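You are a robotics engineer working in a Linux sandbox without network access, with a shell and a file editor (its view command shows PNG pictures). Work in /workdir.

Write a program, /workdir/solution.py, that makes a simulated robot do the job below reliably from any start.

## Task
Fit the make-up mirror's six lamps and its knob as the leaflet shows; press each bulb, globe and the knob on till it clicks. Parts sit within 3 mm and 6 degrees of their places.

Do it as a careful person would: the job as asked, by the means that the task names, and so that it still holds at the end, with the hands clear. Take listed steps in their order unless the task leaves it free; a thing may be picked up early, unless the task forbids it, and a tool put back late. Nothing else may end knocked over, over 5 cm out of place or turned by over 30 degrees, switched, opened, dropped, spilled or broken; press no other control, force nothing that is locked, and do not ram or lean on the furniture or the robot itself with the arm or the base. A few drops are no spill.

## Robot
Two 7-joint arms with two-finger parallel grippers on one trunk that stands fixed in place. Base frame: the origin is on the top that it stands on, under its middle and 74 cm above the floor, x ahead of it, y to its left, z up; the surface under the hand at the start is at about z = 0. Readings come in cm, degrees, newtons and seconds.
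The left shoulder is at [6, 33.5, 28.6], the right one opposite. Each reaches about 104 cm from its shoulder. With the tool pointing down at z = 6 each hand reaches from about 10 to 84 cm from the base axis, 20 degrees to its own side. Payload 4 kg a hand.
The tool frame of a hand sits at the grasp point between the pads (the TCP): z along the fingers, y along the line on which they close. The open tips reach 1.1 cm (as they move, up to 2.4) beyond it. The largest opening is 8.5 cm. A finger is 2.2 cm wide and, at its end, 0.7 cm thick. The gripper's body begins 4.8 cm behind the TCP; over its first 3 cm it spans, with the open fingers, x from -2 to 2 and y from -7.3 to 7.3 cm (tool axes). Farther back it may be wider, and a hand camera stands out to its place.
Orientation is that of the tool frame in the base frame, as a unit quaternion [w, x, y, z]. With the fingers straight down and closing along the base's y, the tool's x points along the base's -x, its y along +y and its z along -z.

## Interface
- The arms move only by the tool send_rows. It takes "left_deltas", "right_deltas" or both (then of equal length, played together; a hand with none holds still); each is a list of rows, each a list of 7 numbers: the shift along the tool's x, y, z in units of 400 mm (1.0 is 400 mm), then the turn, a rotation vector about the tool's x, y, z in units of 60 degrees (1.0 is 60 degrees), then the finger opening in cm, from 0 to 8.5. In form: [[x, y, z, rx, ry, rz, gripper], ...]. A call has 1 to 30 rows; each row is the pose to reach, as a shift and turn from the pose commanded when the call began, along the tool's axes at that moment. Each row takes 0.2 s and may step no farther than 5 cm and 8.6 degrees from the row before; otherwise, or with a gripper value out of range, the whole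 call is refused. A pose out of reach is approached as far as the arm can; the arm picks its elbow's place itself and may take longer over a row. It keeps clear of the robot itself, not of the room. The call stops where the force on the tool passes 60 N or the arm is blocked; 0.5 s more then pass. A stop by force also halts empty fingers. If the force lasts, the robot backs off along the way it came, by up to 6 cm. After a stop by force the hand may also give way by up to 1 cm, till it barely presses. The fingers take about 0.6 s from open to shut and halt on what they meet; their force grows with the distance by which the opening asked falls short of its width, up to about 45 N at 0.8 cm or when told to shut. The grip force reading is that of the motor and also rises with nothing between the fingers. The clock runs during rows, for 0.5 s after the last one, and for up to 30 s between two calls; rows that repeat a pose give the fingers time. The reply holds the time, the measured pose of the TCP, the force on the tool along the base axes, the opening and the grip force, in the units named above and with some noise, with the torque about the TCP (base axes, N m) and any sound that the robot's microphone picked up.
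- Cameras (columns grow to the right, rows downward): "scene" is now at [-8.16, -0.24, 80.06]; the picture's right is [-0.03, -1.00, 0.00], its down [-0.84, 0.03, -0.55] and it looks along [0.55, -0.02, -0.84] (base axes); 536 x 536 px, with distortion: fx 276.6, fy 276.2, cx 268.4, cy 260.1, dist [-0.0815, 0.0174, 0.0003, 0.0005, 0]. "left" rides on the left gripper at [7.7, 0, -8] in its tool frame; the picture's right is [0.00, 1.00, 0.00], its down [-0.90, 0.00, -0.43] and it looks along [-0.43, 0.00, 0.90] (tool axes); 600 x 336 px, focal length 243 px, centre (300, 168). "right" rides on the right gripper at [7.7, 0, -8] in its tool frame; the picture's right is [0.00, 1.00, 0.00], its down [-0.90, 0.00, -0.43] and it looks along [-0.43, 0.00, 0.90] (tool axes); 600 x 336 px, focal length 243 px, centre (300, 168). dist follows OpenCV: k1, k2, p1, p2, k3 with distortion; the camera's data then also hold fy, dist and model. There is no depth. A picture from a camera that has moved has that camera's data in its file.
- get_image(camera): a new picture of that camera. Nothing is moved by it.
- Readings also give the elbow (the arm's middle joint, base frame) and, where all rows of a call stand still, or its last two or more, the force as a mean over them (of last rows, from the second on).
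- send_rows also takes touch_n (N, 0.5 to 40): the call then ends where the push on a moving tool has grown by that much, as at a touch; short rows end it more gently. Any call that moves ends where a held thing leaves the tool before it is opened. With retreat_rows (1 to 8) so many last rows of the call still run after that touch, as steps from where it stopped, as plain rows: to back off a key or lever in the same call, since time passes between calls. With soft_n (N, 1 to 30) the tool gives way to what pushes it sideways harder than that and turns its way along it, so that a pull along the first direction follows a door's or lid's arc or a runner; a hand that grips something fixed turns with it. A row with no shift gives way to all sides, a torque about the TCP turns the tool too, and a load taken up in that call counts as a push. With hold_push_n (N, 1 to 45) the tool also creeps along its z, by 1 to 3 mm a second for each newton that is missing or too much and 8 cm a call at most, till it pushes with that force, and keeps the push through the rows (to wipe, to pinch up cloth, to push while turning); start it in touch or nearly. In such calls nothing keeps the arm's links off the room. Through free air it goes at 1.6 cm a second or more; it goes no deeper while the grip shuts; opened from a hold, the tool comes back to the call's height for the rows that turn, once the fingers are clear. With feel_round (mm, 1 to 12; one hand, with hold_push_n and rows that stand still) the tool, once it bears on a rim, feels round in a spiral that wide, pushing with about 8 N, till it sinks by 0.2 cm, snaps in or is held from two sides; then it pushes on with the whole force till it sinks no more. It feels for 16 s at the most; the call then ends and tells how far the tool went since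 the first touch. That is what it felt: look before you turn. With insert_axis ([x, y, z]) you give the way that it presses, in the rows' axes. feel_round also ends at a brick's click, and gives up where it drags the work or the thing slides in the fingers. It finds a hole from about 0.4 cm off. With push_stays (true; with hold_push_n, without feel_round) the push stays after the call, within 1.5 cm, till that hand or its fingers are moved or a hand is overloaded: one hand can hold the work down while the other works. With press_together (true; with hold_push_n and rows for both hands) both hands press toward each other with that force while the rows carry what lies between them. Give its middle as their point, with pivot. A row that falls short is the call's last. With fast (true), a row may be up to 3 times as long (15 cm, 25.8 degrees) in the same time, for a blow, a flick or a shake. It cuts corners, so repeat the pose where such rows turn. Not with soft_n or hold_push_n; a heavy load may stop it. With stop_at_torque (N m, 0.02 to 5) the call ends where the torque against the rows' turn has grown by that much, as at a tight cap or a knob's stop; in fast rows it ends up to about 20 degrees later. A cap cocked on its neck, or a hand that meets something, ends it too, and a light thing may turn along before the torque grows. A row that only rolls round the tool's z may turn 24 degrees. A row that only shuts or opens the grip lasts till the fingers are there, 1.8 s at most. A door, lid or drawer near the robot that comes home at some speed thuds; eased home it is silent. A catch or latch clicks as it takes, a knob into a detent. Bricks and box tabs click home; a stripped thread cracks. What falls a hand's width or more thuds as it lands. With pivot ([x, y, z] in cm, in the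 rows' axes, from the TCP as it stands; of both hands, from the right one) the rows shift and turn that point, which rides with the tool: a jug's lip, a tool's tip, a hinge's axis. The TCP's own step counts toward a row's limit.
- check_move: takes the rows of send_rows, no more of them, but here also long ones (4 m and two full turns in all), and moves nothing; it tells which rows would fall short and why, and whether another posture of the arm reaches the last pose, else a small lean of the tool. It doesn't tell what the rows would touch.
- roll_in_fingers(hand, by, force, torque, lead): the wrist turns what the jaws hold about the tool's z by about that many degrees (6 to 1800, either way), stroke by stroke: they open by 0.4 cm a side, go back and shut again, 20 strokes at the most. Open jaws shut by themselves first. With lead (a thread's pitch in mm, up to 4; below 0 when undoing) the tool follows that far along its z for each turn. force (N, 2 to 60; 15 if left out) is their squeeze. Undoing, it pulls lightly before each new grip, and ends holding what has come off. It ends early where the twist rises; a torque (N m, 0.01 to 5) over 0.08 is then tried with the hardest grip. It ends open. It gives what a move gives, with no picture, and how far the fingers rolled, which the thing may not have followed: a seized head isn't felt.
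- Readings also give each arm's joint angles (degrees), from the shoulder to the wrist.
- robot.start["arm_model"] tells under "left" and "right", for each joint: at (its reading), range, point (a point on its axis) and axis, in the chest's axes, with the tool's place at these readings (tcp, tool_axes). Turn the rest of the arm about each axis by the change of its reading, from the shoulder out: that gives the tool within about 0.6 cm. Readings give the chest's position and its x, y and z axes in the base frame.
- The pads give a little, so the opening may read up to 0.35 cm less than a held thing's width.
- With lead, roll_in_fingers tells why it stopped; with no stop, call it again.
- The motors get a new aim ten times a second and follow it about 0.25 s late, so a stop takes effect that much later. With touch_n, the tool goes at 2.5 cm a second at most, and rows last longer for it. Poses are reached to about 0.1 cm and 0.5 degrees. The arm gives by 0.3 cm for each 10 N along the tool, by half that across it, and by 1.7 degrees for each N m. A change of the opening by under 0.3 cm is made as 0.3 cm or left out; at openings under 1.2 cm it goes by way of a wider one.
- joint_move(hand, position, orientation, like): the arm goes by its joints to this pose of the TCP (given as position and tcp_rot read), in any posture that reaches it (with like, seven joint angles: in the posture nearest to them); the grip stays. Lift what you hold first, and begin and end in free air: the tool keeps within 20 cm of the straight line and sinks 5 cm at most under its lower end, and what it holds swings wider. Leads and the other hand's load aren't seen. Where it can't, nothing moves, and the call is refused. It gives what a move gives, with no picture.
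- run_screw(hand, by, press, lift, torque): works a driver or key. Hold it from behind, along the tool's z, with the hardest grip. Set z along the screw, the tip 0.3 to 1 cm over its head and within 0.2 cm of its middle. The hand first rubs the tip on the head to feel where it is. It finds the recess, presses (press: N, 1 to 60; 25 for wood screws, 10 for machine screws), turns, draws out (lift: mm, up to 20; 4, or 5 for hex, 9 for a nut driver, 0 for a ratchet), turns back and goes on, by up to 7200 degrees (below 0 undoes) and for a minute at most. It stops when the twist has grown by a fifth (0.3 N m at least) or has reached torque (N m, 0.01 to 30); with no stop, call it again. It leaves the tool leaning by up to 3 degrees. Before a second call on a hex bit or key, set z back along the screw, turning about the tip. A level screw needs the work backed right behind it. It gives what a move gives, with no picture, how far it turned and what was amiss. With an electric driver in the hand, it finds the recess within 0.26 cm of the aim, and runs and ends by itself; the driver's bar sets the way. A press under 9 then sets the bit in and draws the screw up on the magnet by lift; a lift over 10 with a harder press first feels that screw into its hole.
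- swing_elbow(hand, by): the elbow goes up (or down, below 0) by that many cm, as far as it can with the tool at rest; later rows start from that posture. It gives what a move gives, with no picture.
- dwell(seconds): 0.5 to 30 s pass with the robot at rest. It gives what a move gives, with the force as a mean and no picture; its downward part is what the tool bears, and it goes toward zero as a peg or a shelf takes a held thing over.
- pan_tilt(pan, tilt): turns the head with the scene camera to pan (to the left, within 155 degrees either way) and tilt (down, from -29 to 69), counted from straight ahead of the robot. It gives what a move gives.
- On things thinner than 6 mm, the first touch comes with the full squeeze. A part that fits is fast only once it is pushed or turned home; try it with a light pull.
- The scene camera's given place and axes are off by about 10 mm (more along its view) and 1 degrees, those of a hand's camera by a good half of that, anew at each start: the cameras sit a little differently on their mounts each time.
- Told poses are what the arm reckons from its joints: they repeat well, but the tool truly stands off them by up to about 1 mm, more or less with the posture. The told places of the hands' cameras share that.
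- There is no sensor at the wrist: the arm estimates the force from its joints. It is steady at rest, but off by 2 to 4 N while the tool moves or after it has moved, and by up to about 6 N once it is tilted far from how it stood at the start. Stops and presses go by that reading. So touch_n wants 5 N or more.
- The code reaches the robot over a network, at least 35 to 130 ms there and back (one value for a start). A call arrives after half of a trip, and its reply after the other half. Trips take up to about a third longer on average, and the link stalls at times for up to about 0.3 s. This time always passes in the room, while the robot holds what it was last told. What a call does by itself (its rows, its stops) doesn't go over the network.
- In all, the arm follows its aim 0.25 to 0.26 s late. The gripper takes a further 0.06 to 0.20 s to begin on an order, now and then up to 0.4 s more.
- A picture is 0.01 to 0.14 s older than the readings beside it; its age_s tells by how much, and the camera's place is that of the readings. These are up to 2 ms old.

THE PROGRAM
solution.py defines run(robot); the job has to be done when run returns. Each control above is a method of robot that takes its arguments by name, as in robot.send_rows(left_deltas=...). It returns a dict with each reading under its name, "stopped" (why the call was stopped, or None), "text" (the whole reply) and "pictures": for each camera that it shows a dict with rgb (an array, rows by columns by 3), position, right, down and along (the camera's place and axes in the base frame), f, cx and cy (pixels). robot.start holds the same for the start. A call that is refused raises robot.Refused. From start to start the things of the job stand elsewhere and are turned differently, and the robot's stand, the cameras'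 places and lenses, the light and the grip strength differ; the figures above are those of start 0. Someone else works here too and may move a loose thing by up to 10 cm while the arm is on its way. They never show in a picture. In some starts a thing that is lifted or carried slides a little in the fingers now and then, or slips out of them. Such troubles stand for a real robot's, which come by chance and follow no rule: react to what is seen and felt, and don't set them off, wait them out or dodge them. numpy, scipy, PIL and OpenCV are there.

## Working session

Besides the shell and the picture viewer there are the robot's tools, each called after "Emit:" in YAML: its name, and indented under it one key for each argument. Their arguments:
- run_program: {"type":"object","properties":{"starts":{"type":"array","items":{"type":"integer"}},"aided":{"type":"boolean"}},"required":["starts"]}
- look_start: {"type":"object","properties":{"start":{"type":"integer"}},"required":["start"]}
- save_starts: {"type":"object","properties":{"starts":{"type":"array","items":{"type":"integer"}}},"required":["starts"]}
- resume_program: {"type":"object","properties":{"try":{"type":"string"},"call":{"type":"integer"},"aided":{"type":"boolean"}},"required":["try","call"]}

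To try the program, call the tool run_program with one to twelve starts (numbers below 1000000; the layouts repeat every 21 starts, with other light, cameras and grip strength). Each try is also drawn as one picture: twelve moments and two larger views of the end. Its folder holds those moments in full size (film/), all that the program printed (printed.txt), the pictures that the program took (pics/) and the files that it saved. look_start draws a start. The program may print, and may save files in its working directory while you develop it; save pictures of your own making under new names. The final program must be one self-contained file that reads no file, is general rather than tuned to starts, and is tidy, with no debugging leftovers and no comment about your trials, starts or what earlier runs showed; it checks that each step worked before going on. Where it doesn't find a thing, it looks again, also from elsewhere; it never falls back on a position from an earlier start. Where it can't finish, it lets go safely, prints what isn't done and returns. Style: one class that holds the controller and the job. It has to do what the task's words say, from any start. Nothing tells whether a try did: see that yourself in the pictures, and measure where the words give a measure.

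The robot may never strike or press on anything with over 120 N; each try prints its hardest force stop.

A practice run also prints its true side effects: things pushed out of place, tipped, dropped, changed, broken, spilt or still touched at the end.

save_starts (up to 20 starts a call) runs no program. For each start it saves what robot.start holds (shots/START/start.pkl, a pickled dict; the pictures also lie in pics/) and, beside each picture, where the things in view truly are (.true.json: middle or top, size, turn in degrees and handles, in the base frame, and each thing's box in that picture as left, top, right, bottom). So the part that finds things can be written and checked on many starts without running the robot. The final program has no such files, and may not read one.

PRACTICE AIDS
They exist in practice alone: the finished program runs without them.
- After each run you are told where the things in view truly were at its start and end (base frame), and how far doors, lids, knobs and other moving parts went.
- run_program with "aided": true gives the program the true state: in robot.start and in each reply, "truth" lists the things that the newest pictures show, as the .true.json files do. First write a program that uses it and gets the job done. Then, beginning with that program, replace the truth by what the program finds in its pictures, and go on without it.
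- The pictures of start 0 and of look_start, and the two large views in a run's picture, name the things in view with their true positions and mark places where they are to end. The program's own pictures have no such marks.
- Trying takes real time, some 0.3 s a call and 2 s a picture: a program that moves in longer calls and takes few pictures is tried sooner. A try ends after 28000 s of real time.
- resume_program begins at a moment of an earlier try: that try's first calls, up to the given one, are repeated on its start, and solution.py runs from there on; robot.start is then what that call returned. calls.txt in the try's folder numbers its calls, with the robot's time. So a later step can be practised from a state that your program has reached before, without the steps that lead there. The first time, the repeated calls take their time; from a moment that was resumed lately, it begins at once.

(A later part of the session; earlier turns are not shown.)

```bash
cd /workdir && ls && wc -l src/*.py && sed -n 1,420p src/core.py
```

```text
ba.py
base.py
cal0.npy
last.sh
lg.sh
m2.py
meas.py
mont.py
off.py
pics
runs
shots
solution.py
src
start0
v
  967 src/core.py
   16 src/offl.py
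  151 src/probe1.py
  152 src/vlab.py
 1286 total
"""Fits the six lamps and the knob of the make-up mirror, in the leaflet's order.

Lengths are in cm and angles in degrees. Poses are 4 x 4 matrices in the base frame. A part's
frame lies in the middle of its foot, with z along its axis and x along a bulb's blade.
"""
from itertools import product
from types import SimpleNamespace as Record

import cv2
import numpy as np
from numpy.linalg import inv, norm
from scipy import ndimage
from scipy.optimize import least_squares, linear_sum_assignment
from scipy.spatial.transform import Rotation


# ---------------------------------------------------------------- geometry

def shift(x=0.0, y=0.0, z=0.0):
    pose = np.eye(4)
    pose[:3, 3] = x, y, z
    return pose


def turn(x=0.0, y=0.0, z=0.0):
    """The turn by a rotation vector."""
    pose = np.eye(4)
    pose[:3, :3] = Rotation.from_rotvec([x, y, z], degrees=True).as_matrix()
    return pose


def downward(x, y, z, yaw):
    """A tool pose with the fingers straight down."""
    return shift(x, y, z) @ turn(z=yaw) @ turn(y=180)


def rotation_vector(pose):
    return Rotation.from_matrix(pose[:3, :3]).as_rotvec(degrees=True)


def apply(pose, points):
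    return np.asarray(points) @ pose[:3, :3].T + pose[:3, 3]


def unit(vector):
    return vector / max(norm(vector), 1e-9)


def lattice(xs, ys, zs):
    return np.array(list(product(xs, ys, zs)), float)


def rings(*levels):
    """Points of a solid of revolution, given as (height, radius) pairs."""
    angle = np.linspace(0, 2 * np.pi, 36, endpoint=False)
    return np.concatenate([np.c_[r * np.cos(angle), r * np.sin(angle), z + 0 * angle] for z, r in levels])


def solid(top, half_x=0.0, half_y=0.0, radius=0.0, dome=0.0):
    """An obstacle: a column under the pose `top`, its plan a rounded rectangle."""
    return inv(top), half_x, half_y, radius, dome


def distance(points, solids):
    """How far each point is from the nearest obstacle; below zero inside one."""
    def corner(a, b):
        return np.hypot(np.maximum(a, 0), np.maximum(b, 0)) + np.minimum(np.maximum(a, b), 0)

    nearest = np.full(points.shape[:-1], np.inf)
    for frame, half_x, half_y, radius, dome in solids:
        local = apply(frame, points)
        beside = corner(abs(local[..., 0]) - half_x, abs(local[..., 1]) - half_y) - radius
        nearest = np.minimum(nearest, corner(beside, local[..., 2]) - dome)
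    return nearest


# ---------------------------------------------------------------- the robot and the things of the job

SIDE = {'left': 1, 'right': -1}
OTHER = {'left': 'right', 'right': 'left'}
UP = np.array([0.0, 0.0, 1.0])

# holds: heights of the fingertips over the foot. entry, home: the foot's height over the table
# where the part meets its seat and where it is fitted.
KINDS = {
    'collar': Record(height=1.0, radius=2.2, holds=(0.22, 0.6), entry=5.2, home=3.2),
    'bulb': Record(height=3.9, radius=0.78, holds=(1.85,), entry=5.2, home=4.3),
    'globe': Record(height=5.45, radius=2.4, holds=(2.1,), entry=5.2, home=4.2),
    'knob': Record(height=1.8, radius=1.3, holds=(0.3, 0.7), entry=4.4, home=3.2),
}
BLADE_LENGTH, BLADE_WIDTH, BLADE_THICKNESS = 0.9, 1.2, 0.45
FRAME_TOP, SOCKET_TOP, TRAY_FLOOR, TRAY_RIM = 3.2, 5.2, 0.5, 1.0
SOCKETS = lattice([-9, 0, 9], [13.7, -13.7], [0])
SPINDLE = np.array([11.55, 0, 0])

# What a thing looks like: convex pieces as (colour, +1 or -1 for a hole, depth of a wall, points).
GLASS = ('yellow', 1, 0, rings((1.7, 0.75), (3.6, 0.75), (3.85, 0.65), (3.95, 0.45)))
BALL = rings(*[(3.1 + 2.4 * np.sin(a), 2.4 * np.cos(a)) for a in np.radians(np.arange(-50, 90, 8))])
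SHAPES = {
    'collar': [('brass', 1, 0.85, rings((0.9, 2.2), (1.05, 2.05))), ('brass', -1, 0.85, rings((0.9, 1.36)))],
    'bulb': [GLASS],
    'globe': [('white', 1, 0, BALL)],
    'knob': [('brass', 1, 0, rings((0.1, 1.3), (1.7, 1.3), (1.85, 1.15)))],
    'lying bulb': [GLASS, ('white', 1, 0, np.r_[rings((0.9, 0.8), (1.7, 0.8)),
                                                lattice([-0.5, 0.5], [-0.22, 0.22], [0])])],
    'mirror': [('pink', 1, 0, lattice([-14, 14], [-18, 18], [0, FRAME_TOP]))],
    'tray': [('tray', 1, 0, np.concatenate([rings((0.3, 0.9), (TRAY_RIM, 0.9)) + corner
                                            for corner in lattice([-14, 14], [-9.5, 9.5], [0])]))],
    'leaflet corner': [('table', -1, 0, np.r_[lattice([0, -6], [-5, 5], [0]), lattice([-6], [-5, 5], [8.2])])],
}
# For a first guess from above: the height that shows, the radius and the width of its ring or spot.
SPOTS = {'collar': (1.0, 1.8, 0.4), 'bulb': (3.4, 0, 0.6), 'globe': (3.1, 0, 1.6), 'knob': (1.5, 0, 0.9),
         'lying bulb': (0.8, 0, 0.6)}


def fingertip(opening):
    """How far the fingertips reach beyond the TCP."""
    return float(np.interp(opening, [0, 1.6, 4.4, 6.5, 8.5], [2.38, 2.42, 2.17, 1.75, 1.06]))


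def finger_pieces(opening):
    """Points on the convex pieces of both fingers, in the tool frame."""
    tip, half = fingertip(opening), opening / 2
    pad = lattice(np.linspace(-1.1, 1.1, 5), [half, half + 0.38, half + 0.75], [tip, tip - 1.8, tip - 3.6])
    joint = lattice([-1.4, 0, 1.4], [half, half + 1.5], [tip - 3.7])
    bend = lattice([-1.4, 0, 1.4], [half + 3.2], [tip - 4.5])
    knuckle = lattice([-2, 0, 2], np.linspace(half + 0.5, 6.9, 4), [-5.3])
    return [piece * [1, side, 1] for piece in (pad, np.r_[joint, bend], np.r_[bend, knuckle]) for side in (1, -1)]


def hand_points(opening):
    """Points on the fingers, the camera and the wrist, in the tool frame."""
    wrist = rings((-8, 4), (-13, 5), (-19, 5), (-25, 5.5), (-31, 6))[::3]
    return np.concatenate(finger_pieces(opening) + [lattice([5.5, 7.7, 10], [-2, 0, 2], [-6.5]), wrist])


def part_solid(kind, pose):
    spec = KINDS[kind]
    if pose[2, 2] < 0.7:
        middle = apply(pose, UP * spec.height / 2)
        heading = np.degrees(np.arctan2(pose[1, 2], pose[0, 2]))
        return solid(shift(*middle + UP * spec.radius) @ turn(z=heading), spec.height / 2, spec.radius)
    if kind == 'globe':
        return solid(pose @ shift(z=spec.height - spec.radius), dome=spec.radius)
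    return solid(pose @ shift(z=spec.height), radius=spec.radius)


def envelope(kind):
    spec = KINDS[kind]
    return BALL if kind == 'globe' else rings((0, spec.radius), (spec.height, spec.radius))


# ---------------------------------------------------------------- pictures

def colour_maps(rgb):
    """For each colour of the job a map from 0 to 1, white-balanced on the table."""
    def ramp(value, low, high):
        return np.clip((value - low) / (high - low), 0, 1)

    image = cv2.GaussianBlur(rgb.astype(np.float32), (0, 0), 0.7) + 8
    chroma, light = np.log(image[..., ::2] / image[..., 1:2]), image.max(2)
    cast = chroma - np.float32([-0.12, -0.10])
    table = (norm(cast, axis=2) < 0.09) & (chroma.sum(2) < -0.12) & (light > 90) & (light < 240)
    if table.mean() > 0.03:
        chroma -= np.median(cast[table], axis=0)
    red, blue = chroma[..., 0], chroma[..., 1]
    green, tint, lit = -(red + blue) / 2, abs(red - blue) / 2, ramp(light, 50, 80)
    yellow = ramp(-blue, 0.22, 0.5) * ramp(red, -0.25, -0.1)
    glint = ramp(image[..., :2].min(2), 235, 255) * ramp(red, -0.06, -0.03)
    return {
        'yellow': yellow,
        'brass': np.maximum(yellow, glint),
        'white': ramp(abs(green), 0.09, 0.03) * ramp(tint, 0.14, 0.07) * lit,
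        'table': ramp(green, 0.03, 0.08) * ramp(tint, 0.12, 0.06) * lit,
        'tray': np.maximum(ramp(blue, 0.1, 0.35), ramp(-red, 0.2, 0.45) * ramp(blue, -0.2, -0.1)),
        'pink': ramp(red, 0.08, 0.22) * ramp(abs(blue - 0.09), 0.2, 0.12),
    }


def project(view, points, camera=None):
    local = apply(inv(view.camera if camera is None else camera), points)
    return local[..., :2] / np.maximum(local[..., 2:], 0.5) * view.focal + view.centre


def sample(image, pixels):
    return cv2.remap(image, pixels.astype(np.float32), None, cv2.INTER_LINEAR)


def hide(view, points):
    """Leaves what lies behind these points out of all further matching."""
    points = points[apply(inv(view.camera), points)[:, 2] > 1]
    if len(points):
        hull = cv2.convexHull(project(view, points).round().astype(np.int32))
        cv2.fillConvexPoly(view.free, hull, 0)
        cv2.polylines(view.free, [hull], True, 0, 3)


def find_slots(view):
    """The pixels of dark spots that have white all around them."""
    grey = view.rgb.min(2).astype(np.float32)
    filled = cv2.morphologyEx(grey, cv2.MORPH_CLOSE, cv2.getStructuringElement(cv2.MORPH_ELLIPSE, (17, 17)))
    labels, _ = ndimage.label(np.pad(((grey < 0.7 * filled) & (filled > 100))[4:-4, 4:-4], 4))
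    slots = []
    for label, box in enumerate(ndimage.find_objects(labels), 1):
        box = tuple(slice(span.start - 4, span.stop + 4) for span in box)
        spot = labels[box] == label
        if not 8 <= spot.sum() <= 600:
            continue
        wide = ndimage.binary_dilation(spot, iterations=2)
        rim = view.rgb[box][ndimage.binary_dilation(wide) & ~wide] + 1.0
        white = np.median(rim.min(1))
        if np.percentile(rim.min(1) / rim.max(1), 25) > 0.78 and np.percentile(rim.min(1), 15) > 0.65 * white:
            depth = (white - grey[box]) / max(white - grey[box][spot].min(), 1)
            row, column = ndimage.center_of_mass(np.clip(depth / 0.7 - 0.15, 0, 1) * wide + 1e-6)
            slots.append([column + box[1].start, row + box[0].start])
    return np.reshape(slots, (-1, 2))


def on_level(view, pixels, height):
    """The points at this height that the pixels show."""
    rays = np.c_[(pixels - view.centre) / view.focal, np.ones(len(pixels))] @ view.camera[:3, :3].T
    return view.camera[:3, 3] + rays * (height - view.camera[2, 3]) / rays[:, 2:]


def outlines(views, shape, pose):
    """Per view and piece: its map, 40 points on the outline, their normals and the pixels per cm."""
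    for view, (colour, sign, wall, points) in product(views, shape):
        points = apply(pose, points)
        depth = apply(inv(view.camera), points)[:, 2]
        if depth.min() < 2:
            continue
        pixels = project(view, points)
        hull = cv2.convexHull(pixels.astype(np.float32), returnPoints=False)[:, 0]
        hull = np.r_[hull, hull[0]]
        edges = np.diff(pixels[hull], axis=0)
        lengths = norm(edges, axis=1)
        at = np.interp((np.arange(40) + 0.5) / 40 * lengths.sum(), np.r_[0, lengths.cumsum()], range(len(hull)))
        k = at.astype(int)
        points = points[hull[k]] + (at - k)[:, None] * (points[hull[k + 1]] - points[hull[k]])
        normals = sign * edges[k, ::-1] * [1, -1] / lengths[k, None]
        shown_wall = ((project(view, points - wall * pose[:3, 2]) - project(view, points)) * normals).sum(1)
        clean = shown_wall < 1
        yield view, view.maps[colour], points[clean], normals[clean], view.focal / depth.mean()


def contrast(views, shape, pose, offsets, gap):
    """For each offset of the pose: how well the colour ends at the outline, up to 1."""
    total, seen = np.zeros(len(offsets)), np.zeros(len(offsets))
    for view, colour, points, normals, scale in outlines(views, shape, pose):
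        pixels, step = project(view, points + offsets[:, None]), normals * max(gap * scale, 1.5)
        free = sample(view.free, pixels - step) * sample(view.free, pixels + step)
        total += (free * (sample(colour, pixels - step) - sample(colour, pixels + step))).sum(1)
        seen += free.sum(1)
    return total / np.maximum(seen, 20 * len(shape))


def refine(views, shape, pose, turning, gap):
    """One robust least-squares step that brings the outline onto the colour's edge."""
    slopes, misses, weights = [np.zeros((0, 4))], [np.zeros(0)], [np.zeros(0)]
    for view, colour, points, normals, scale in outlines(views, shape, pose):
        pixels, along = project(view, points), np.linspace(-1, 1, 13) * max(1.2 * gap * scale, 3)
        lines = pixels + along[:, None, None] * normals
        fall = np.clip(-np.diff(sample(colour, lines), axis=0), 0, 1) * sample(view.free, lines).min(0)
        misses.append((along[1:] + along[:-1]) / 2 @ fall ** 2 / ((fall ** 2).sum(0) + 1e-9))
        weights.append(np.minimum(fall.sum(0), 1) ** 2)
        moves = np.eye(3)[0], np.eye(3)[1], np.cross(UP, points - pose[:3, 3]) * np.radians(10) * turning
        effects = [((project(view, points + move / 100) - pixels) * normals).sum(1) * 100 for move in moves]
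        slopes.append(np.stack(effects + [np.ones(len(points))], axis=1))
    slopes, misses, weights = map(np.concatenate, (slopes, misses, weights))
    trust = weights
    for _ in range(4):
        step = np.linalg.solve(slopes.T * trust @ slopes + np.diag([5, 5, 1, 1]), slopes.T * trust @ misses)
        trust = weights / (1 + ((slopes @ step - misses) / (3 * gap)) ** 2)
    return shift(*pose[:3, 3] + [step[0], step[1], 0]) @ turn(z=10 * step[2]) @ shift(*-pose[:3, 3]) @ pose


def locate(views, name, poses, reach, gap=0.25):
    """The best level shift of one of the poses within reach, and its contrast."""
    shape, steps = SHAPES[name], np.linspace(-reach, reach, 2 * int(np.ceil(reach / gap)) + 1)
    offsets = lattice(steps, steps, [0])
    scores = [contrast(views, shape, pose, offsets, gap) - 0.02 * norm(offsets, axis=1) / reach for pose in poses]
    which, where = np.unravel_index(np.argmax(scores), np.shape(scores))
    pose = shift(*offsets[where]) @ poses[which]
    for _ in range(4):
        pose = refine(views, shape, pose, name not in KINDS, gap)
    return pose, contrast(views, shape, pose, np.zeros((1, 3)), gap)[0]


def find_spots(views, name, floor):
    """Points of a grid on the floor, a quarter of a cm apart, where such a part may stand."""
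    height, radius, width = SPOTS[name]
    total = seen = 0
    for view in views:
        pixels = project(view, floor + UP * height)
        free = sample(view.free, pixels)
        total, seen = total + free * sample(view.maps[SHAPES[name][0][0]], pixels), seen + free
    span = np.hypot(*np.mgrid[-20:21, -20:21]) / 4
    middle, around = np.exp(-((span - radius) / width) ** 2), np.exp(-(span / (radius + 2.5 * width)) ** 2)
    match = cv2.filter2D(total / np.maximum(seen, 1), -1, middle / middle.sum() - 0.7 * around / around.sum())
    peaks = (match == ndimage.maximum_filter(match, 5)) & (match > 0.18)
    return floor[peaks][np.argsort(-match[peaks])[:25]]


# ---------------------------------------------------------------- the controller and the job

class MirrorFitter:
    """Drives both arms through the job. A step that goes wrong raises RuntimeError."""

    def __init__(self, robot):
        self.robot = robot
        self.reading = robot.start
        self.aim = {hand: self.tool(hand) for hand in SIDE}
        self.opening = {hand: 8.5 for hand in SIDE}
        self.mount = {hand: np.eye(4) for hand in SIDE}
        self.held = {hand: None for hand in SIDE}
        self.clicks = 0
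        self.mirror = None
        self.trays = {}
        self.leaflet = {}
        self.parts = []
        self.fitted = {kind: set() for kind in KINDS}
        self.chance = np.random.default_rng(0)

    # ------------------------------------------------------------ arms

    def tool(self, hand):
        w, x, y, z = self.reading[hand + '_tcp_rot']
        pose = shift(*self.reading[hand + '_position'])
        pose[:3, :3] = Rotation.from_quat([x, y, z, w]).as_matrix()
        return pose

    def width(self, hand):
        return self.reading[hand + '_gripper_width']

    def force(self, hand):
        return np.array(self.reading[hand + '_wrist_force'])

    def shoulder(self, hand):
        return np.add(self.robot.start['arm_model'][hand]['point'][1], self.robot.start['chest position'])

    def posture(self, hand, pose):
        """With the elbow up: the stretch from shoulder to wrist, the wrist's bend and its roll."""
        model = self.robot.start['arm_model'][hand]
        joints, axes, tool = np.array(model['point']), np.array(model['axis']), np.array(model['tool_axes'])
        upper, fore = norm(joints[3] - joints[1]), norm(joints[5] - joints[3])
        span = pose[:3, 3] - norm(model['tcp'] - joints[5]) * pose[:3, 2] - self.shoulder(hand)
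        stretch, out = norm(span), unit(span)
        along = (upper ** 2 - fore ** 2 + stretch ** 2) / (2 * stretch)
        forearm = unit(span - along * out - np.sqrt(max(upper ** 2 - along ** 2, 0)) * unit(UP - out[2] * out))
        hinge = np.cross(forearm, pose[:3, 2]) @ pose[:3, :2]
        roll = np.degrees(np.arctan2(*hinge) - np.arctan2(*tool[:2] @ axes[5])) + self.roll(hand, model['at'])
        return stretch, np.degrees(np.arccos(forearm @ pose[:3, 2])), (roll + 180) % 360 - 180

    def roll(self, hand, joint_angles):
        """The last joint's angle, counted about the tool's z."""
        model = self.robot.start['arm_model'][hand]
        return joint_angles[6] * np.sign(np.dot(model['axis'][6], model['tool_axes'][2]))

    def strain(self, hand, pose):
        """0 for an easy pose, rising toward the arm's limits, and infinite past them."""
        stretch, bend, roll = self.posture(hand, pose)
        near = np.array([(stretch - 65) / 6.5, (32 - stretch) / 6, (28 - bend) / 14, (bend - 95) / 15,
                         (abs(roll) - 135) / 28]).clip(0)
        return np.inf if near.max() > 1 else 4 * near @ near

    def send(self, hand, poses, **options):
        """Plays one row per pose. Tells whether they all ran."""
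        start, rows = self.aim[hand], []
        for pose in poses:
            delta = inv(start) @ pose
            rows.append([*map(float, np.r_[delta[:3, 3] / 40, rotation_vector(delta) / 60, self.opening[hand]])])
        self.reading = self.robot.send_rows(**{hand + '_deltas': rows}, **options)
        self.clicks += self.reading['text'].count('snap')
        self.aim[hand] = poses[-1]
        if self.reading['stopped'] and 'touch_n' in options:
            way = unit(poses[-1][:3, 3] - start[:3, 3])
            self.aim[hand] = shift(*way * (way @ (self.tool(hand) - start)[:3, 3])) @ start
        elif self.reading['stopped'] or 'feel_round' in options:
            self.aim[hand] = self.tool(hand)
        part = self.held[hand]
        if part and self.width(hand) < part.width - min(0.35, part.width / 2):
            self.held[hand] = None
            raise RuntimeError(f'the {part.kind} slipped out of the {hand} hand')
        return not self.reading['stopped']

    def line(self, hand, start, goal, roll, step):
        """Poses on a straight way, turning the way round that the wrist's range allows."""
        tilt = np.degrees(np.arccos(np.clip(start[:3, 2] @ goal[:3, 2], -1, 1)))
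        swing = tilt * unit(np.cross(start[:3, 2], goal[:3, 2]))
        twist = rotation_vector(inv(turn(*swing) @ start) @ goal)[2]
        if abs(twist) > 2:
            twist += 360 * round((self.posture(hand, goal)[2] - roll - twist) / 360)
        way = (goal - start)[:3, 3]
        count = int(np.ceil(max(norm(way) / step, np.hypot(twist, tilt) / 8, 1)))
        poses = [turn(*swing * k / count) @ start @ turn(z=twist * k / count) for k in range(1, count + 1)]
        for k, pose in enumerate(poses, 1):
            pose[:3, 3] = start[:3, 3] + way * k / count
        return poses, roll + twist

    def move(self, hand, *goals):
        """Goes through free air by way of the goals, and makes sure that the last is reached."""
        for _ in range(3):
            poses, start = [], self.aim[hand]
            roll = self.roll(hand, self.reading[hand + '_joint angles'])
            for goal in goals:
                leg, roll = self.line(hand, start, goal, roll, 4.0)
                poses, start = poses + poses[-1:] + leg, goal
            for first in range(0, len(poses), 20):
                if not self.send(hand, poses[first:first + 20]):
                    raise RuntimeError(f'the {hand} arm was stopped: {self.reading["stopped"]}')
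            miss = inv(start) @ self.tool(hand)
            if norm(miss[:3, 3]) < 0.3 and norm(rotation_vector(miss)) < 1.5:
                self.aim[hand] = start @ shift(*0.3 * miss[:3, 3]) @ turn(*0.3 * rotation_vector(miss))
                return
            self.aim[hand], goals = self.tool(hand), goals[-1:]
        raise RuntimeError(f'the {hand} arm fell short of its goal')

    def feel(self, hand, goal, step=0.5, touch=7):
        """Goes slowly toward the goal. Tells whether it touched something on the way."""
        poses, _ = self.line(hand, self.aim[hand], goal, 0, step)
```

```bash
cd /workdir && sed -n 420,967p src/core.py
```

```text
        poses, _ = self.line(hand, self.aim[hand], goal, 0, step)
        for first in range(0, len(poses), 30):
            if not self.send(hand, poses[first:first + 30], touch_n=touch):
                return True
        return False

    def grip(self, hand, opening):
        self.opening[hand] = opening
        self.send(hand, [self.aim[hand]] * 2)

    def let_go(self, hand):
        part, self.held[hand] = self.held[hand], None
        self.grip(hand, part.width + 1.3)

    def raised(self, hand, pose):
        """The pose, lifted until the hand and what it holds pass over everything."""
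        tallest = max([6.0] + [KINDS[kind].home + KINDS[kind].height for kind in KINDS if self.fitted[kind]])
        points, part = hand_points(self.opening[hand]), self.held[hand]
        if part:
            points = np.r_[points, apply(part.grip, envelope(part.kind))]
        return shift(z=max(0, tallest + 1.3 - apply(pose, points)[:, 2].min())) @ pose

    def travel(self, hand, goal, opening=None):
        """Goes up, over and to the raised goal; beside the leaflet it only slides along x."""
        if opening is not None:
            self.opening[hand] = opening
        start, goal = self.raised(hand, self.aim[hand]), self.raised(hand, goal)
        out, back = (shift(max(0, 35 - pose[0, 3])) @ pose for pose in (start, goal))
        stops = [start, out, back] if norm((goal - start)[:2, 3]) > 3 or norm(goal - start) > 3 else [start]
        self.move(hand, *[a for a, b in zip(stops, stops[1:] + [goal]) if norm(a - b) > 0.01], goal)

    def park(self, hand):
        """Takes the hand out of the other's way, with the elbow up."""
        place = downward(44, 48 * SIDE[hand], 24, 90 * SIDE[hand])
        if norm(self.aim[hand] - place) > 1:
            self.travel(hand, place)
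            if abs(self.reading[hand + '_joint angles'][2]) > 25:
                self.reading = self.robot.swing_elbow(hand=hand, by=25)

    # ------------------------------------------------------------ finding things

    def look(self, hand):
        picture = self.robot.get_image(camera=hand)['pictures'][hand]
        told = shift(*picture['position'])
        told[:3, :3] = Rotation.from_matrix(np.c_[picture['right'], picture['down'], picture['along']]).as_matrix()
        view = Record(rgb=picture['rgb'], maps=colour_maps(picture['rgb']), told=told, camera=told @ self.mount[hand],
                      focal=picture['f'], centre=np.array([picture['cx'], picture['cy']]),
                      free=np.ones(picture['rgb'].shape[:2], np.float32))
        for piece in finger_pieces(self.width(hand)):
            hide(view, apply(self.tool(hand), piece))
        if self.held[hand]:
            hide(view, apply(self.tool(hand) @ self.held[hand].grip, envelope(self.held[hand].kind)))
        return view

    def look_from(self, hand, x, y, z, yaw, tilt=0):
        """Takes a picture from a place in the mirror's frame; y and yaw count toward the hand's side."""
        self.travel(hand, self.mirror @ downward(x, y * SIDE[hand], z, yaw * SIDE[hand]) @ turn(y=tilt))
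        return self.look(hand)

    def find_mirror(self, hand):
        """Finds the pink frame in front of the robot, from more places if need be."""
        views = []
        for x, y, yaw in ((44, 0, 180), (46, 8, 90), (46, 2, 270), (50, 14, 180)):
            self.travel(hand, downward(x, y * SIDE[hand], 28, yaw * SIDE[hand]) @ turn(y=10))
            views.append(self.look(hand))
            pose, _ = locate(views, 'mirror', [shift(47) @ turn(z=angle) for angle in (-12, 0, 12)], 18, gap=1.5)
            pose, score = locate(views, 'mirror', [pose], 3, gap=1.5)
            if score > 0.6:
                self.mirror = pose
                return
        raise RuntimeError('the mirror was not found')

    def calibrate(self, hand):
        """Finds how the camera sits on its mount, and the mirror's exact place, from the sockets' slots."""
        sightings = []
        places = ((0, 8, 22, 180), (0, 8, 14, 270), (-4, 14, 12, 180), (0, 17, 12, 90), (0, 14, 24, 90),
                  (0, 11, 12, 250), (4, 12, 13, 160), (0, 14, 14, 110))
        for count, place in enumerate(places, 1):
            view = self.look_from(hand, *place)
            pixels = find_slots(view)
            for socket in SOCKETS + UP * SOCKET_TOP:
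                gaps = norm(on_level(view, pixels, SOCKET_TOP) - apply(self.mirror, socket), axis=1)
                if (gaps < 2.5).any():
                    sightings.append((view, socket, pixels[gaps.argmin()]))
            if count < 5:
                continue

            def poses(x):
                return shift(*x[:3]) @ turn(*x[3:6]), self.mirror @ shift(*x[6:8]) @ turn(z=x[8])

            def misses(x):
                mount, mirror = poses(x)
                return np.concatenate([0.2 * x[:6]] + [project(view, apply(mirror, socket), view.told @ mount) - pixel
                                                       for view, socket, pixel in sightings])

            fit = least_squares(misses, np.zeros(9), loss='soft_l1', f_scale=0.4)
            fit = least_squares(misses, fit.x, loss='cauchy', f_scale=0.4)
            if (norm(fit.fun[6:].reshape(-1, 2), axis=1) < 0.8).sum() >= max(13, 0.7 * len(sightings)):
                self.mount[hand], self.mirror = poses(fit.x)
                return
        raise RuntimeError(f'the {hand} camera did not see the sockets well enough')

    def survey(self, hand, thorough=False):
        """Looks over the hand's side of the table and lists the loose parts on it anew."""
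        self.park(OTHER[hand])
        side = SIDE[hand]
        places = [(-4, y, 24, 90, 10) for y in (27, 38, 49)]
        if thorough:
            places += [(x, y, 22, 180, 15) for x, y in ((4, 48), (-11, 48), (-11, 28), (4, 28))]
        views = [self.look_from(hand, *place) for place in places]
        if hand not in self.trays:
            views.append(self.look_from(hand, -8, 20, 24, 90, 10))
            tray, score = locate(views, 'tray', [self.mirror @ shift(y=32.5 * side)], 10, gap=1)
            self.trays[hand] = locate(views, 'tray', [tray], 1)[0] if score > 0.5 else None
            corner, score = locate(views, 'leaflet corner', [self.mirror @ shift(-20, 17 * side)], 12, gap=0.8)
            self.leaflet[hand] = corner if score > 0.25 else None
        area = lattice(np.arange(-36, 20, 0.25), side * np.arange(18, 62, 0.25), [0]).reshape(224, 176, 3)
        self.parts = [part for part in self.parts if side * (part.pose - self.mirror)[1, 3] < 0]
        self.parts += self.search(views, apply(self.mirror, area))

    def search(self, views, area):
        """The loose parts that the views show in an area."""
        for view in views:
            hide(view, apply(self.mirror, lattice(range(-14, 15, 4), range(-18, 19, 4), [0, FRAME_TOP])))
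            for kind in KINDS:
                for seat in self.fitted[kind]:
                    hide(view, apply(self.seat(kind, seat), envelope(kind)))
            for corner in self.leaflet.values():
                if corner is not None:
                    steps = np.concatenate([lattice([-x], [-5, 0, 5], [0, 1.37 * x]) for x in range(20)])
                    hide(view, apply(corner, steps))
        area[..., 2] = self.floor(area)
        guesses = []
        for name in SPOTS:
            for spot in find_spots(views, name, area):
                poses = [shift(*spot)]
                if name == 'lying bulb':
                    poses = [shift(*spot + 0.8 * UP) @ turn(z=yaw) @ turn(y=90) @ shift(z=-2.8)
                             for yaw in range(0, 360, 15)]
                elif name == 'bulb':
                    tray = self.trays['left' if spot[1] > self.mirror[1, 3] else 'right']
                    poses = [shift(*spot + 0.1 * UP) @ turn(*rotation_vector(self.mirror if tray is None else tray))]
                guesses.append((name, *locate(views, name, poses, 0.5)))
        parts = []
        for name, pose, _ in sorted(guesses, key=lambda guess: -guess[2]):
            score = contrast(views, SHAPES[name], pose, np.zeros((1, 3)), 0.25)[0]
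            kind = name.split()[-1]
            middle = apply(pose, UP * KINDS[kind].height / 2) * [1, 1, 0]
            if score > 0.55 and distance(middle, [part_solid(part.kind, part.pose) for part in parts]) > 0.3:
                parts.append(Record(kind=kind, name=name, pose=pose, score=score, tries=0))
                for view in views:
                    hide(view, apply(pose, envelope(kind)))
        return parts

    def floor(self, points):
        """The height of the surface under the points."""
        height = np.zeros(np.shape(points)[:-1])
        tops = [(tray, 15, 10.5, TRAY_FLOOR) for tray in self.trays.values() if tray is not None]
        for pose, half_x, half_y, top in tops + [(self.mirror, 14, 18, FRAME_TOP)]:
            inside = (abs(apply(inv(pose), points)[..., :2]) < [half_x, half_y]).all(-1)
            height = np.where(inside, top, height)
        return height

    def seat(self, kind, seat):
        """The pose of a part that is fitted."""
        place = SPINDLE if kind == 'knob' else SOCKETS[seat]
        return self.mirror @ shift(*place + UP * KINDS[kind].home) @ turn(z=90)

    def obstacles(self, but=None):
        solids = [solid(self.mirror @ shift(z=FRAME_TOP - 0.4), 14, 18), solid(shift(z=-0.4), 200, 200)]
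        solids += [solid(self.mirror @ shift(*socket + UP * SOCKET_TOP), radius=1.2) for socket in SOCKETS]
        solids += [solid(shift(*self.shoulder(hand) + 8 * UP), radius=7) for hand in SIDE]
        for hand, tray in self.trays.items():
            if tray is not None:
                solids += [solid(tray @ shift(14.75 * k, 0, TRAY_RIM), 0.3, 10.5) for k in (1, -1)]
                solids += [solid(tray @ shift(0, 10.25 * k, TRAY_RIM), 15, 0.3) for k in (1, -1)]
                for x in (-10.5, -3, 4.5):
                    solids.append(solid(tray @ shift(x, -7.2 * SIDE[hand], 1.5), radius=1.1))
                    solids.append(solid(tray @ shift(x, 6.4 * SIDE[hand], 1.0), radius=0.85))
        for hand, corner in self.leaflet.items():
            if corner is not None:
                board = corner @ shift(-9.65, -6 * SIDE[hand], 13.25) @ turn(y=54) @ shift(z=0.5)
                solids.append(solid(board, 16.5, 11.5))
        solids += [part_solid(kind, self.seat(kind, seat)) for kind in KINDS for seat in self.fitted[kind]]
        return solids + [part_solid(part.kind, part.pose) for part in self.parts if part is not but]

    # ------------------------------------------------------------ taking and putting down

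    def grasps(self, part, style):
        """Ways to take a part, as records of the tool's pose, the opening, the width and a cost."""
        spec, foot, found = KINDS[part.kind], part.pose[:3, 3], []

        def offer(point, yaw, pitch, lean, width, spare, cost):
            pose = downward(*point, yaw) @ turn(y=pitch) @ turn(x=lean)
            low = 1.1 * abs(pose[2, 0]) + (width / 2 + spare + 0.75) * abs(pose[2, 1])
            pose = shift(z=max(0, self.floor(point) + 0.2 + low - point[2])) @ pose @ shift(z=-fingertip(width))
            found.append(Record(pose=pose, opening=width + 2 * spare, width=width,
                                cost=cost + 0.2 * np.hypot(pitch, lean) + 4 * (0.7 - spare)))

        if part.name == part.kind:
            blade = rotation_vector(part.pose)[2]
            for yaw, pitch, hold, spare in product(range(0, 360, 15), (0, -18, 18), spec.holds, (0.7, 0.35)):
                cost = 5 * (hold - spec.holds[0]) + 2 * (part.kind == 'bulb' and yaw % 180 != 90)
                offer(foot + UP * hold, blade + yaw, pitch, 0, 2 * spec.radius, spare, cost)
            return found
        heading, under = np.degrees(np.arctan2(part.pose[1, 2], part.pose[0, 2])), UP * spec.radius
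        if style == 'blade':
            for hold, spare in product((0.35, 0.62), (0.7, 0.45)):
                point = apply(part.pose, UP * (BLADE_LENGTH - 1.25)) - under + UP * hold
                offer(point, heading, 0, 0, BLADE_THICKNESS, spare, hold)
            return found
        tilts = (0, -12, 12, -24, 24)
        for yaw, pitch, lean, along, hold in product((0, 180), tilts, tilts, (1.4, 2.2, 3.0, 3.7), (0.2, 0.6)):
            point = apply(part.pose, UP * along) - under + UP * hold
            offer(point, heading + yaw, pitch, lean, 2 * spec.radius, 0.3, abs(along - 2.2) + 3 * hold)
        for yaw, pitch in product((90, 270), tilts):
            point = apply(part.pose, UP * spec.height / 2) - under + UP * 0.25
            offer(point, heading + yaw, pitch, 0, spec.height, 0.35, 5)
        return found

    def choose(self, hand, options, obstacles):
        """The option with the best mix of room for the hand, ease for the arm and its own cost."""
        now = self.posture(hand, self.aim[hand])[2]
        costs = np.array([option.cost + self.strain(hand, option.pose) + self.strain(hand, shift(z=7) @ option.pose)
                          + 0.004 * abs(self.posture(hand, option.pose)[2] - now) for option in options])
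        options = [option for option, cost in zip(options, costs) if cost < np.inf]
        if not options:
            return None
        bodies = {(opening, width): np.r_[hand_points(opening), finger_pieces(width)[0], finger_pieces(width)[1]]
                  for opening, width in {(option.opening, option.width) for option in options}}
        points = np.array([apply(option.pose, bodies[option.opening, option.width]) for option in options])
        room = distance(points, obstacles).min(1)
        costs = np.where(room > 0.05, costs[costs < np.inf] + 25 * np.clip(0.6 - room, 0, 1), np.inf)
        return options[costs.argmin()] if costs.min() < np.inf else None

    def plan_grasp(self, hand, part, style):
        options = self.grasps(part, style)
        for option in options:
            option.cost += 3 * min(part.tries, 1) * self.chance.random()
        return self.choose(hand, options, self.obstacles(but=part))

    def sight(self, hand, part):
        """Measures the part anew from where the hand stands. Tells by how much it is off."""
        view, top = self.look(hand), apply(part.pose, envelope(part.kind))[:, 2].max()
        for other in self.parts:
            points = apply(other.pose, envelope(other.kind))
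            if points[:, 2].max() > top + 0.5:
                hide(view, points)
        pose, score = locate([view], part.name, [part.pose], 0.75)
        if score < 0.4:
            raise RuntimeError(f'the {part.kind} is not where it was')
        return pose

    def pick(self, hand, part, grasp):
        """Takes a part, watching it all the way down."""
        part.tries += 1
        grip = inv(grasp.pose) @ part.pose
        self.travel(hand, grasp.pose, grasp.opening)
        part.pose = self.sight(hand, part)
        pose = part.pose @ inv(grip)
        over = apply(part.pose, envelope(part.kind))[:, 2].max() + 0.7 - apply(pose, UP * fingertip(grasp.width))[2]
        self.move(hand, self.raised(hand, pose))
        if self.feel(hand, shift(z=over) @ pose):
            raise RuntimeError(f'something is in the way of the {part.kind}')
        part.pose = self.sight(hand, part)
        pose = part.pose @ inv(grip)
        self.move(hand, shift(z=over) @ pose)
        if self.feel(hand, pose, step=0.35) and self.aim[hand][2, 3] > pose[2, 3] + 0.2:
            raise RuntimeError(f'the fingers did not get down beside the {part.kind}')
        if norm((self.sight(hand, part) - part.pose)[:2, 3]) > 0.5:
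            raise RuntimeError(f'the {part.kind} has moved')
        self.parts.remove(part)
        self.grip(hand, max(0, grasp.width - 0.9))
        part.width, part.grip = self.width(hand), inv(self.tool(hand)) @ part.pose
        part.grip[1, 3] = grip[1, 3]
        if grasp.width == BLADE_THICKNESS and abs(part.width - BLADE_WIDTH) < 0.15:
            part.grip = grip @ turn(z=90)
        elif abs(part.width - grasp.width + 0.03) > 0.25:
            self.grip(hand, grasp.opening)
            raise RuntimeError(f'the fingers did not close properly on the {part.kind}')
        self.held[hand] = part
        self.move(hand, self.raised(hand, self.aim[hand]))

    def place_for(self, hand, poses):
        """The best tool pose that brings the held part to one of the poses."""
        part = self.held[hand]
        options = [Record(pose=pose @ inv(part.grip), opening=part.width + 1.3, width=part.width, cost=0)
                   for pose in poses]
        best = self.choose(hand, options, self.obstacles())
        if best is None:
            raise RuntimeError(f'the {hand} hand cannot put the {part.kind} there')
        return best.pose

    def set_down(self, hand, within=()):
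        """Puts the held part on a free spot that the named hands reach too; a bulb is laid down."""
        part = self.held[hand]
        spots = apply(self.mirror, lattice(range(-12, 13), [*range(-50, -21), *range(22, 51)], [0]))
        spots[:, 2] = self.floor(spots)
        room = distance(spots + 0.3 * UP, self.obstacles()[:1] + self.obstacles()[2:])
        strain = [sum(self.strain(arm, downward(*spot + 12 * UP, 180)) for arm in {hand, *within}) for spot in spots]
        away = norm(spots - self.aim[hand][:3, 3], axis=1)
        spot = spots[np.argmin(3 * np.clip(5.5 - room, 0, None) + strain + 0.03 * away)]
        if part.kind != 'bulb':
            lie = np.eye(4)
        elif abs(part.grip[2, 2]) > 0.7:
            lie = shift(z=0.45) @ turn(x=40)
        else:
            lie = shift(z=0.8) @ turn(y=90) @ shift(z=-2)
            lie = max((lie @ turn(z=roll) for roll in (0, 90, 180, 270)), key=lambda p: -(p @ inv(part.grip))[2, 2])
        pose = self.place_for(hand, [shift(*spot) @ turn(z=yaw) @ lie for yaw in range(60, 121, 15)]
                              + [shift(*spot) @ turn(z=-yaw) @ lie for yaw in range(60, 121, 15)])
        self.travel(hand, pose)
        self.feel(hand, shift(z=0.8) @ pose)
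        self.feel(hand, shift(z=-0.1) @ pose, step=0.15, touch=5)
        self.let_go(hand)
        self.move(hand, self.raised(hand, self.aim[hand]))

    def hand_over(self, giver):
        """Passes a bulb that is pinched by its blade to the other hand, which takes it end on."""
        taker, part, side = OTHER[giver], self.held[giver], SIDE[giver]
        meeting = shift(44, self.mirror[1, 3] + 30 * side, 17) @ turn(x=45 * side) @ turn(z=-90 * side)
        bulb = max((meeting @ turn(z=roll) for roll in (0, 90, 180, 270)),
                   key=lambda pose: (pose @ inv(part.grip))[:3, 2] @ meeting[:3, 0])
        self.travel(giver, bulb @ inv(part.grip))
        depth = KINDS['bulb'].holds[0] + fingertip(1.5)
        take = min((meeting @ downward(0, 0, depth, yaw) for yaw in (90, -90)),
                   key=lambda pose: abs(self.posture(taker, pose)[2]))
        self.travel(taker, take @ shift(z=-10), 3.0)
        self.move(taker, take @ shift(z=-3.5))
        if self.feel(taker, take):
            raise RuntimeError('the bulb was in the way of the taking hand')
        self.grip(taker, 0)
        if abs(self.width(taker) - 1.52) > 0.25:
            self.grip(taker, 3.0)
            self.move(taker, take @ shift(z=-10))
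            raise RuntimeError('the taking hand missed the bulb')
        self.let_go(giver)
        part.width, part.grip = self.width(taker), inv(take) @ bulb
        self.held[taker] = part
        self.move(giver, self.aim[giver] @ shift(z=-7))
        self.park(giver)

    # ------------------------------------------------------------ fitting

    def foot(self, hand):
        """The height of the held part's foot."""
        return (self.tool(hand) @ self.held[hand].grip)[2, 3]

    def seat_offset(self, hand, kind, seat):
        """How far the seat is seen from where it was thought to be, or None where it isn't seen."""
        view = self.look(hand)
        if kind in ('collar', 'bulb'):
            offsets = on_level(view, find_slots(view), SOCKET_TOP) - apply(self.mirror, SOCKETS[seat] + UP * SOCKET_TOP)
            offsets = offsets[norm(offsets, axis=1) < 0.9]
            return offsets[norm(offsets, axis=1).argmin()] if len(offsets) else None
        if kind == 'globe':
            pose, score = locate([view], 'bulb', [self.seat('bulb', seat)], 0.75)
            return (pose - self.seat('bulb', seat))[:3, 3] if score > 0.5 else None
        return np.zeros(3)

    def line_up(self, hand, kind, seat):
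        """The tool pose that puts the held part home, from a fresh look at its seat."""
        for attempt in range(3):
            spins = (0, 180) if kind == 'bulb' else range(0, 360, 15)
            pose = self.place_for(hand, [self.seat(kind, seat) @ turn(z=spin) for spin in spins])
            self.travel(hand, shift(z=3 + attempt) @ pose @ shift(-3.5 - attempt))
            offset = self.seat_offset(hand, kind, seat)
            if offset is not None:
                if norm(offset) > 0.25:
                    self.mirror = shift(*offset) @ self.mirror
                return shift(*offset) @ pose
            if attempt == 1:
                self.find_mirror(hand)
        raise RuntimeError(f'the seat of the {kind} was not seen')

    def insert(self, hand, kind, seat):
        """Lowers the held part into its seat, feeling for the way in where it meets the rim."""
        spec = KINDS[kind]
        inside, above = spec.entry - 0.45, shift(z=spec.entry - spec.home + 0.5)
        for attempt in range(2):
            home = self.line_up(hand, kind, seat)
            self.move(hand, self.raised(hand, home))
            self.feel(hand, above @ home)
            self.feel(hand, shift(z=-0.25) @ home, step=0.15, touch=6)
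            if self.foot(hand) > inside and kind == 'bulb':
                self.roll_in(hand, inside)
            if self.foot(hand) > inside:
                self.send(hand, [self.aim[hand]] * 3, hold_push_n=10, feel_round=4 + 2 * attempt)
            if self.foot(hand) < inside:
                return
            self.move(hand, self.raised(hand, self.aim[hand]))
        raise RuntimeError(f'the {kind} would not go in')

    def roll_in(self, hand, inside):
        """Turns a bulb that stands on its socket to and fro until its blade drops into the slot."""
        start = shift(z=-0.6) @ self.aim[hand]
        for angle in (*range(0, 31, 5), *range(25, -31, -5), *range(-25, 1, 5)):
            self.send(hand, [turn(*self.aim[hand][:3, 2] * 0) @ start @ turn(z=angle)])
            if self.foot(hand) < inside + 0.15:
                self.feel(hand, shift(z=-0.7) @ self.aim[hand], step=0.15, touch=6)
                return
        self.send(hand, [shift(z=0.6) @ start])

    def touch_top(self, hand, kind, place, opening):
        """Sets the fingertips on a part that sits in its seat. Tells how far it stands proud."""
        spec = KINDS[kind]
        pose = shift(*place[:2], spec.home + spec.height + fingertip(opening)) @ self.level(hand)
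        self.move(hand, shift(z=max(0, pose[2, 3] + 1.8 - self.aim[hand][2, 3])) @ self.aim[hand], shift(z=1.8) @ pose)
        self.grip(hand, opening)
        if not self.feel(hand, shift(z=0.6) @ pose, touch=6) and not self.feel(hand, shift(z=-0.7) @ pose, 0.15, 5):
            raise RuntimeError(f'the {kind} is not in its seat')
        return self.tool(hand)[2, 3] - pose[2, 3]

    def level(self, hand):
        """The hand's turn about the vertical, with the fingers straight down."""
        return downward(0, 0, 0, np.degrees(np.arctan2(-self.aim[hand][0, 1], self.aim[hand][1, 1])))

    def press(self, hand, limit):
        """Pushes straight down, harder step by step, until there is a click or the force is reached."""
        contact, rest, clicks = self.tool(hand), self.force(hand), self.clicks
        inward = unit((self.shoulder(hand) - contact[:3, 3])[:2])
        for _ in range(10):
            push = self.force(hand) - rest
            if self.clicks > clicks or push[2] > limit:
                break
            drift = (self.tool(hand) - contact)[:2, 3] - 0.015 * push[:2]
            if not self.send(hand, [shift(*0.1 * inward - 0.7 * drift, -0.45) @ self.aim[hand]] * 2):
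                break
        sunk = contact[2, 3] - self.tool(hand)[2, 3]
        self.move(hand, shift(z=2) @ contact)
        return sunk

    def fit(self, hand, kind, seat):
        """Brings the held part into its seat and presses it home."""
        clicks = self.clicks
        self.insert(hand, kind, seat)
        place = (self.tool(hand) @ self.held[hand].grip)[:3, 3]
        self.let_go(hand)
        for _ in range(3):
            if self.clicks > clicks and kind != 'collar':
                break
            proud = self.touch_top(hand, kind, place, 3.1 if kind == 'collar' else 0)
            if kind == 'collar' and proud < 0.3:
                break
            self.press(hand, 10 if kind == 'collar' or proud > 0.6 else 47)
        else:
            if self.clicks == clicks or kind == 'collar':
                self.parts.append(Record(kind=kind, name=kind, pose=self.seat(kind, seat), score=1, tries=0))
                raise RuntimeError(f'the {kind} did not go home')
        self.fitted[kind].add(seat)
        self.move(hand, self.raised(hand, self.aim[hand]))

    # ------------------------------------------------------------ the job

    def open_seats(self, kind):
        """The seats that are ready for such a part and still lack it."""
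        ready = {'collar': range(6), 'bulb': self.fitted['collar'], 'globe': self.fitted['bulb'], 'knob': [0]}[kind]
        return [seat for seat in ready if seat not in self.fitted[kind]]

    def route(self, part, seat):
        """The cost of bringing a part to a seat, and the hand that should pick it up."""
        def effort(hand, point):
            strain = self.strain(hand, downward(max(point[0], 38), point[1], 14, 180))
            return min(10 * strain, 500) + 0.2 * max(0, -SIDE[hand] * (point[1] - self.mirror[1, 3]))

        start, goal = part.pose[:3, 3], self.seat(part.kind, seat)[:3, 3]
        passed = part.name == 'lying bulb'
        return min((effort(hand, start) + effort(OTHER[hand] if passed else hand, goal), hand) for hand in SIDE)

    def next_move(self, kind):
        """Shares the parts out among the seats, and fits or frees the one that is most in need."""
        seats = self.open_seats(kind)
        parts = sorted((part for part in self.parts if part.kind == kind), key=lambda part: -part.score)[:len(seats)]
        routes = [[self.route(part, seat) for seat in seats] for part in parts]
        costs = [[cost + 0.002 * norm((part.pose - self.seat(kind, seat))[:2, 3]) ** 2
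                  for seat, (cost, _) in zip(seats, row)] for part, row in zip(parts, routes)]
        pairs = [(parts[i], seats[j], *routes[i][j]) for i, j in zip(*linear_sum_assignment(costs))]
        pairs.sort(key=lambda pair: (pair[2] < 8, self.aim[pair[3]][2, 3] > 20, -abs(pair[2])))
        for part, seat, cost, hand in pairs:
            grasp = self.plan_grasp(hand, part, 'blade') if cost < 500 else None
            if grasp:
                self.park(OTHER[hand])
                self.pick(hand, part, grasp)
                if part.name == 'lying bulb':
                    self.hand_over(hand)
                    hand = OTHER[hand]
                return self.fit(hand, kind, seat)
        part, _, cost, _ = pairs[0]
        hand = 'left' if part.pose[1, 3] > self.mirror[1, 3] else 'right'
        for thing in sorted(self.parts, key=lambda thing: norm((thing.pose - part.pose)[:3, 3]))[:4]:
            grasp = self.plan_grasp(hand, thing, 'body')
            if grasp:
                self.park(OTHER[hand])
                self.pick(hand, thing, grasp)
                self.set_down(hand, SIDE if cost >= 500 else ())
                return self.survey(hand)
        raise RuntimeError(f'there is no room to take the {kind}')

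    def recover(self):
        """Puts down what the hands hold and lifts them clear."""
        for hand in sorted(SIDE, key=lambda hand: self.held[hand] is not None):
            try:
                if self.held[hand]:
                    self.set_down(hand)
                self.park(hand)
            except (RuntimeError, self.robot.Refused) as trouble:
                print('while clearing the hands:', trouble)

    def fit_all(self, kind):
        stale, searches = [], 0
        for _ in range(len(self.open_seats(kind)) + 14):
            if not self.open_seats(kind):
                return
            try:
                while stale:
                    self.survey(stale.pop(), thorough=searches > 0)
                if any(part.kind == kind for part in self.parts):
                    self.next_move(kind)
                elif searches < 2:
                    stale, searches = list(SIDE), searches + 1
                else:
                    return
            except (RuntimeError, self.robot.Refused) as trouble:
                print('trying again:', trouble)
                self.recover()
                stale = list(SIDE)

    def run(self):
        try:
            for hand in ('right', 'left'):
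                self.park(OTHER[hand])
                self.park(hand)
                if self.mirror is None:
                    self.find_mirror(hand)
                self.calibrate(hand)
                self.survey(hand)
            for kind in KINDS:
                self.fit_all(kind)
        except (RuntimeError, self.robot.Refused) as trouble:
            print('giving up:', trouble)
        self.recover()
        missing = {kind: (1 if kind == 'knob' else 6) - len(self.fitted[kind]) for kind in KINDS}
        undone = ', '.join(f'{count} x {kind}' for kind, count in missing.items() if count)
        print(f'not fitted: {undone}' if undone else 'all six lamps and the knob are fitted')


def run(robot):
    MirrorFitter(robot).run()
```

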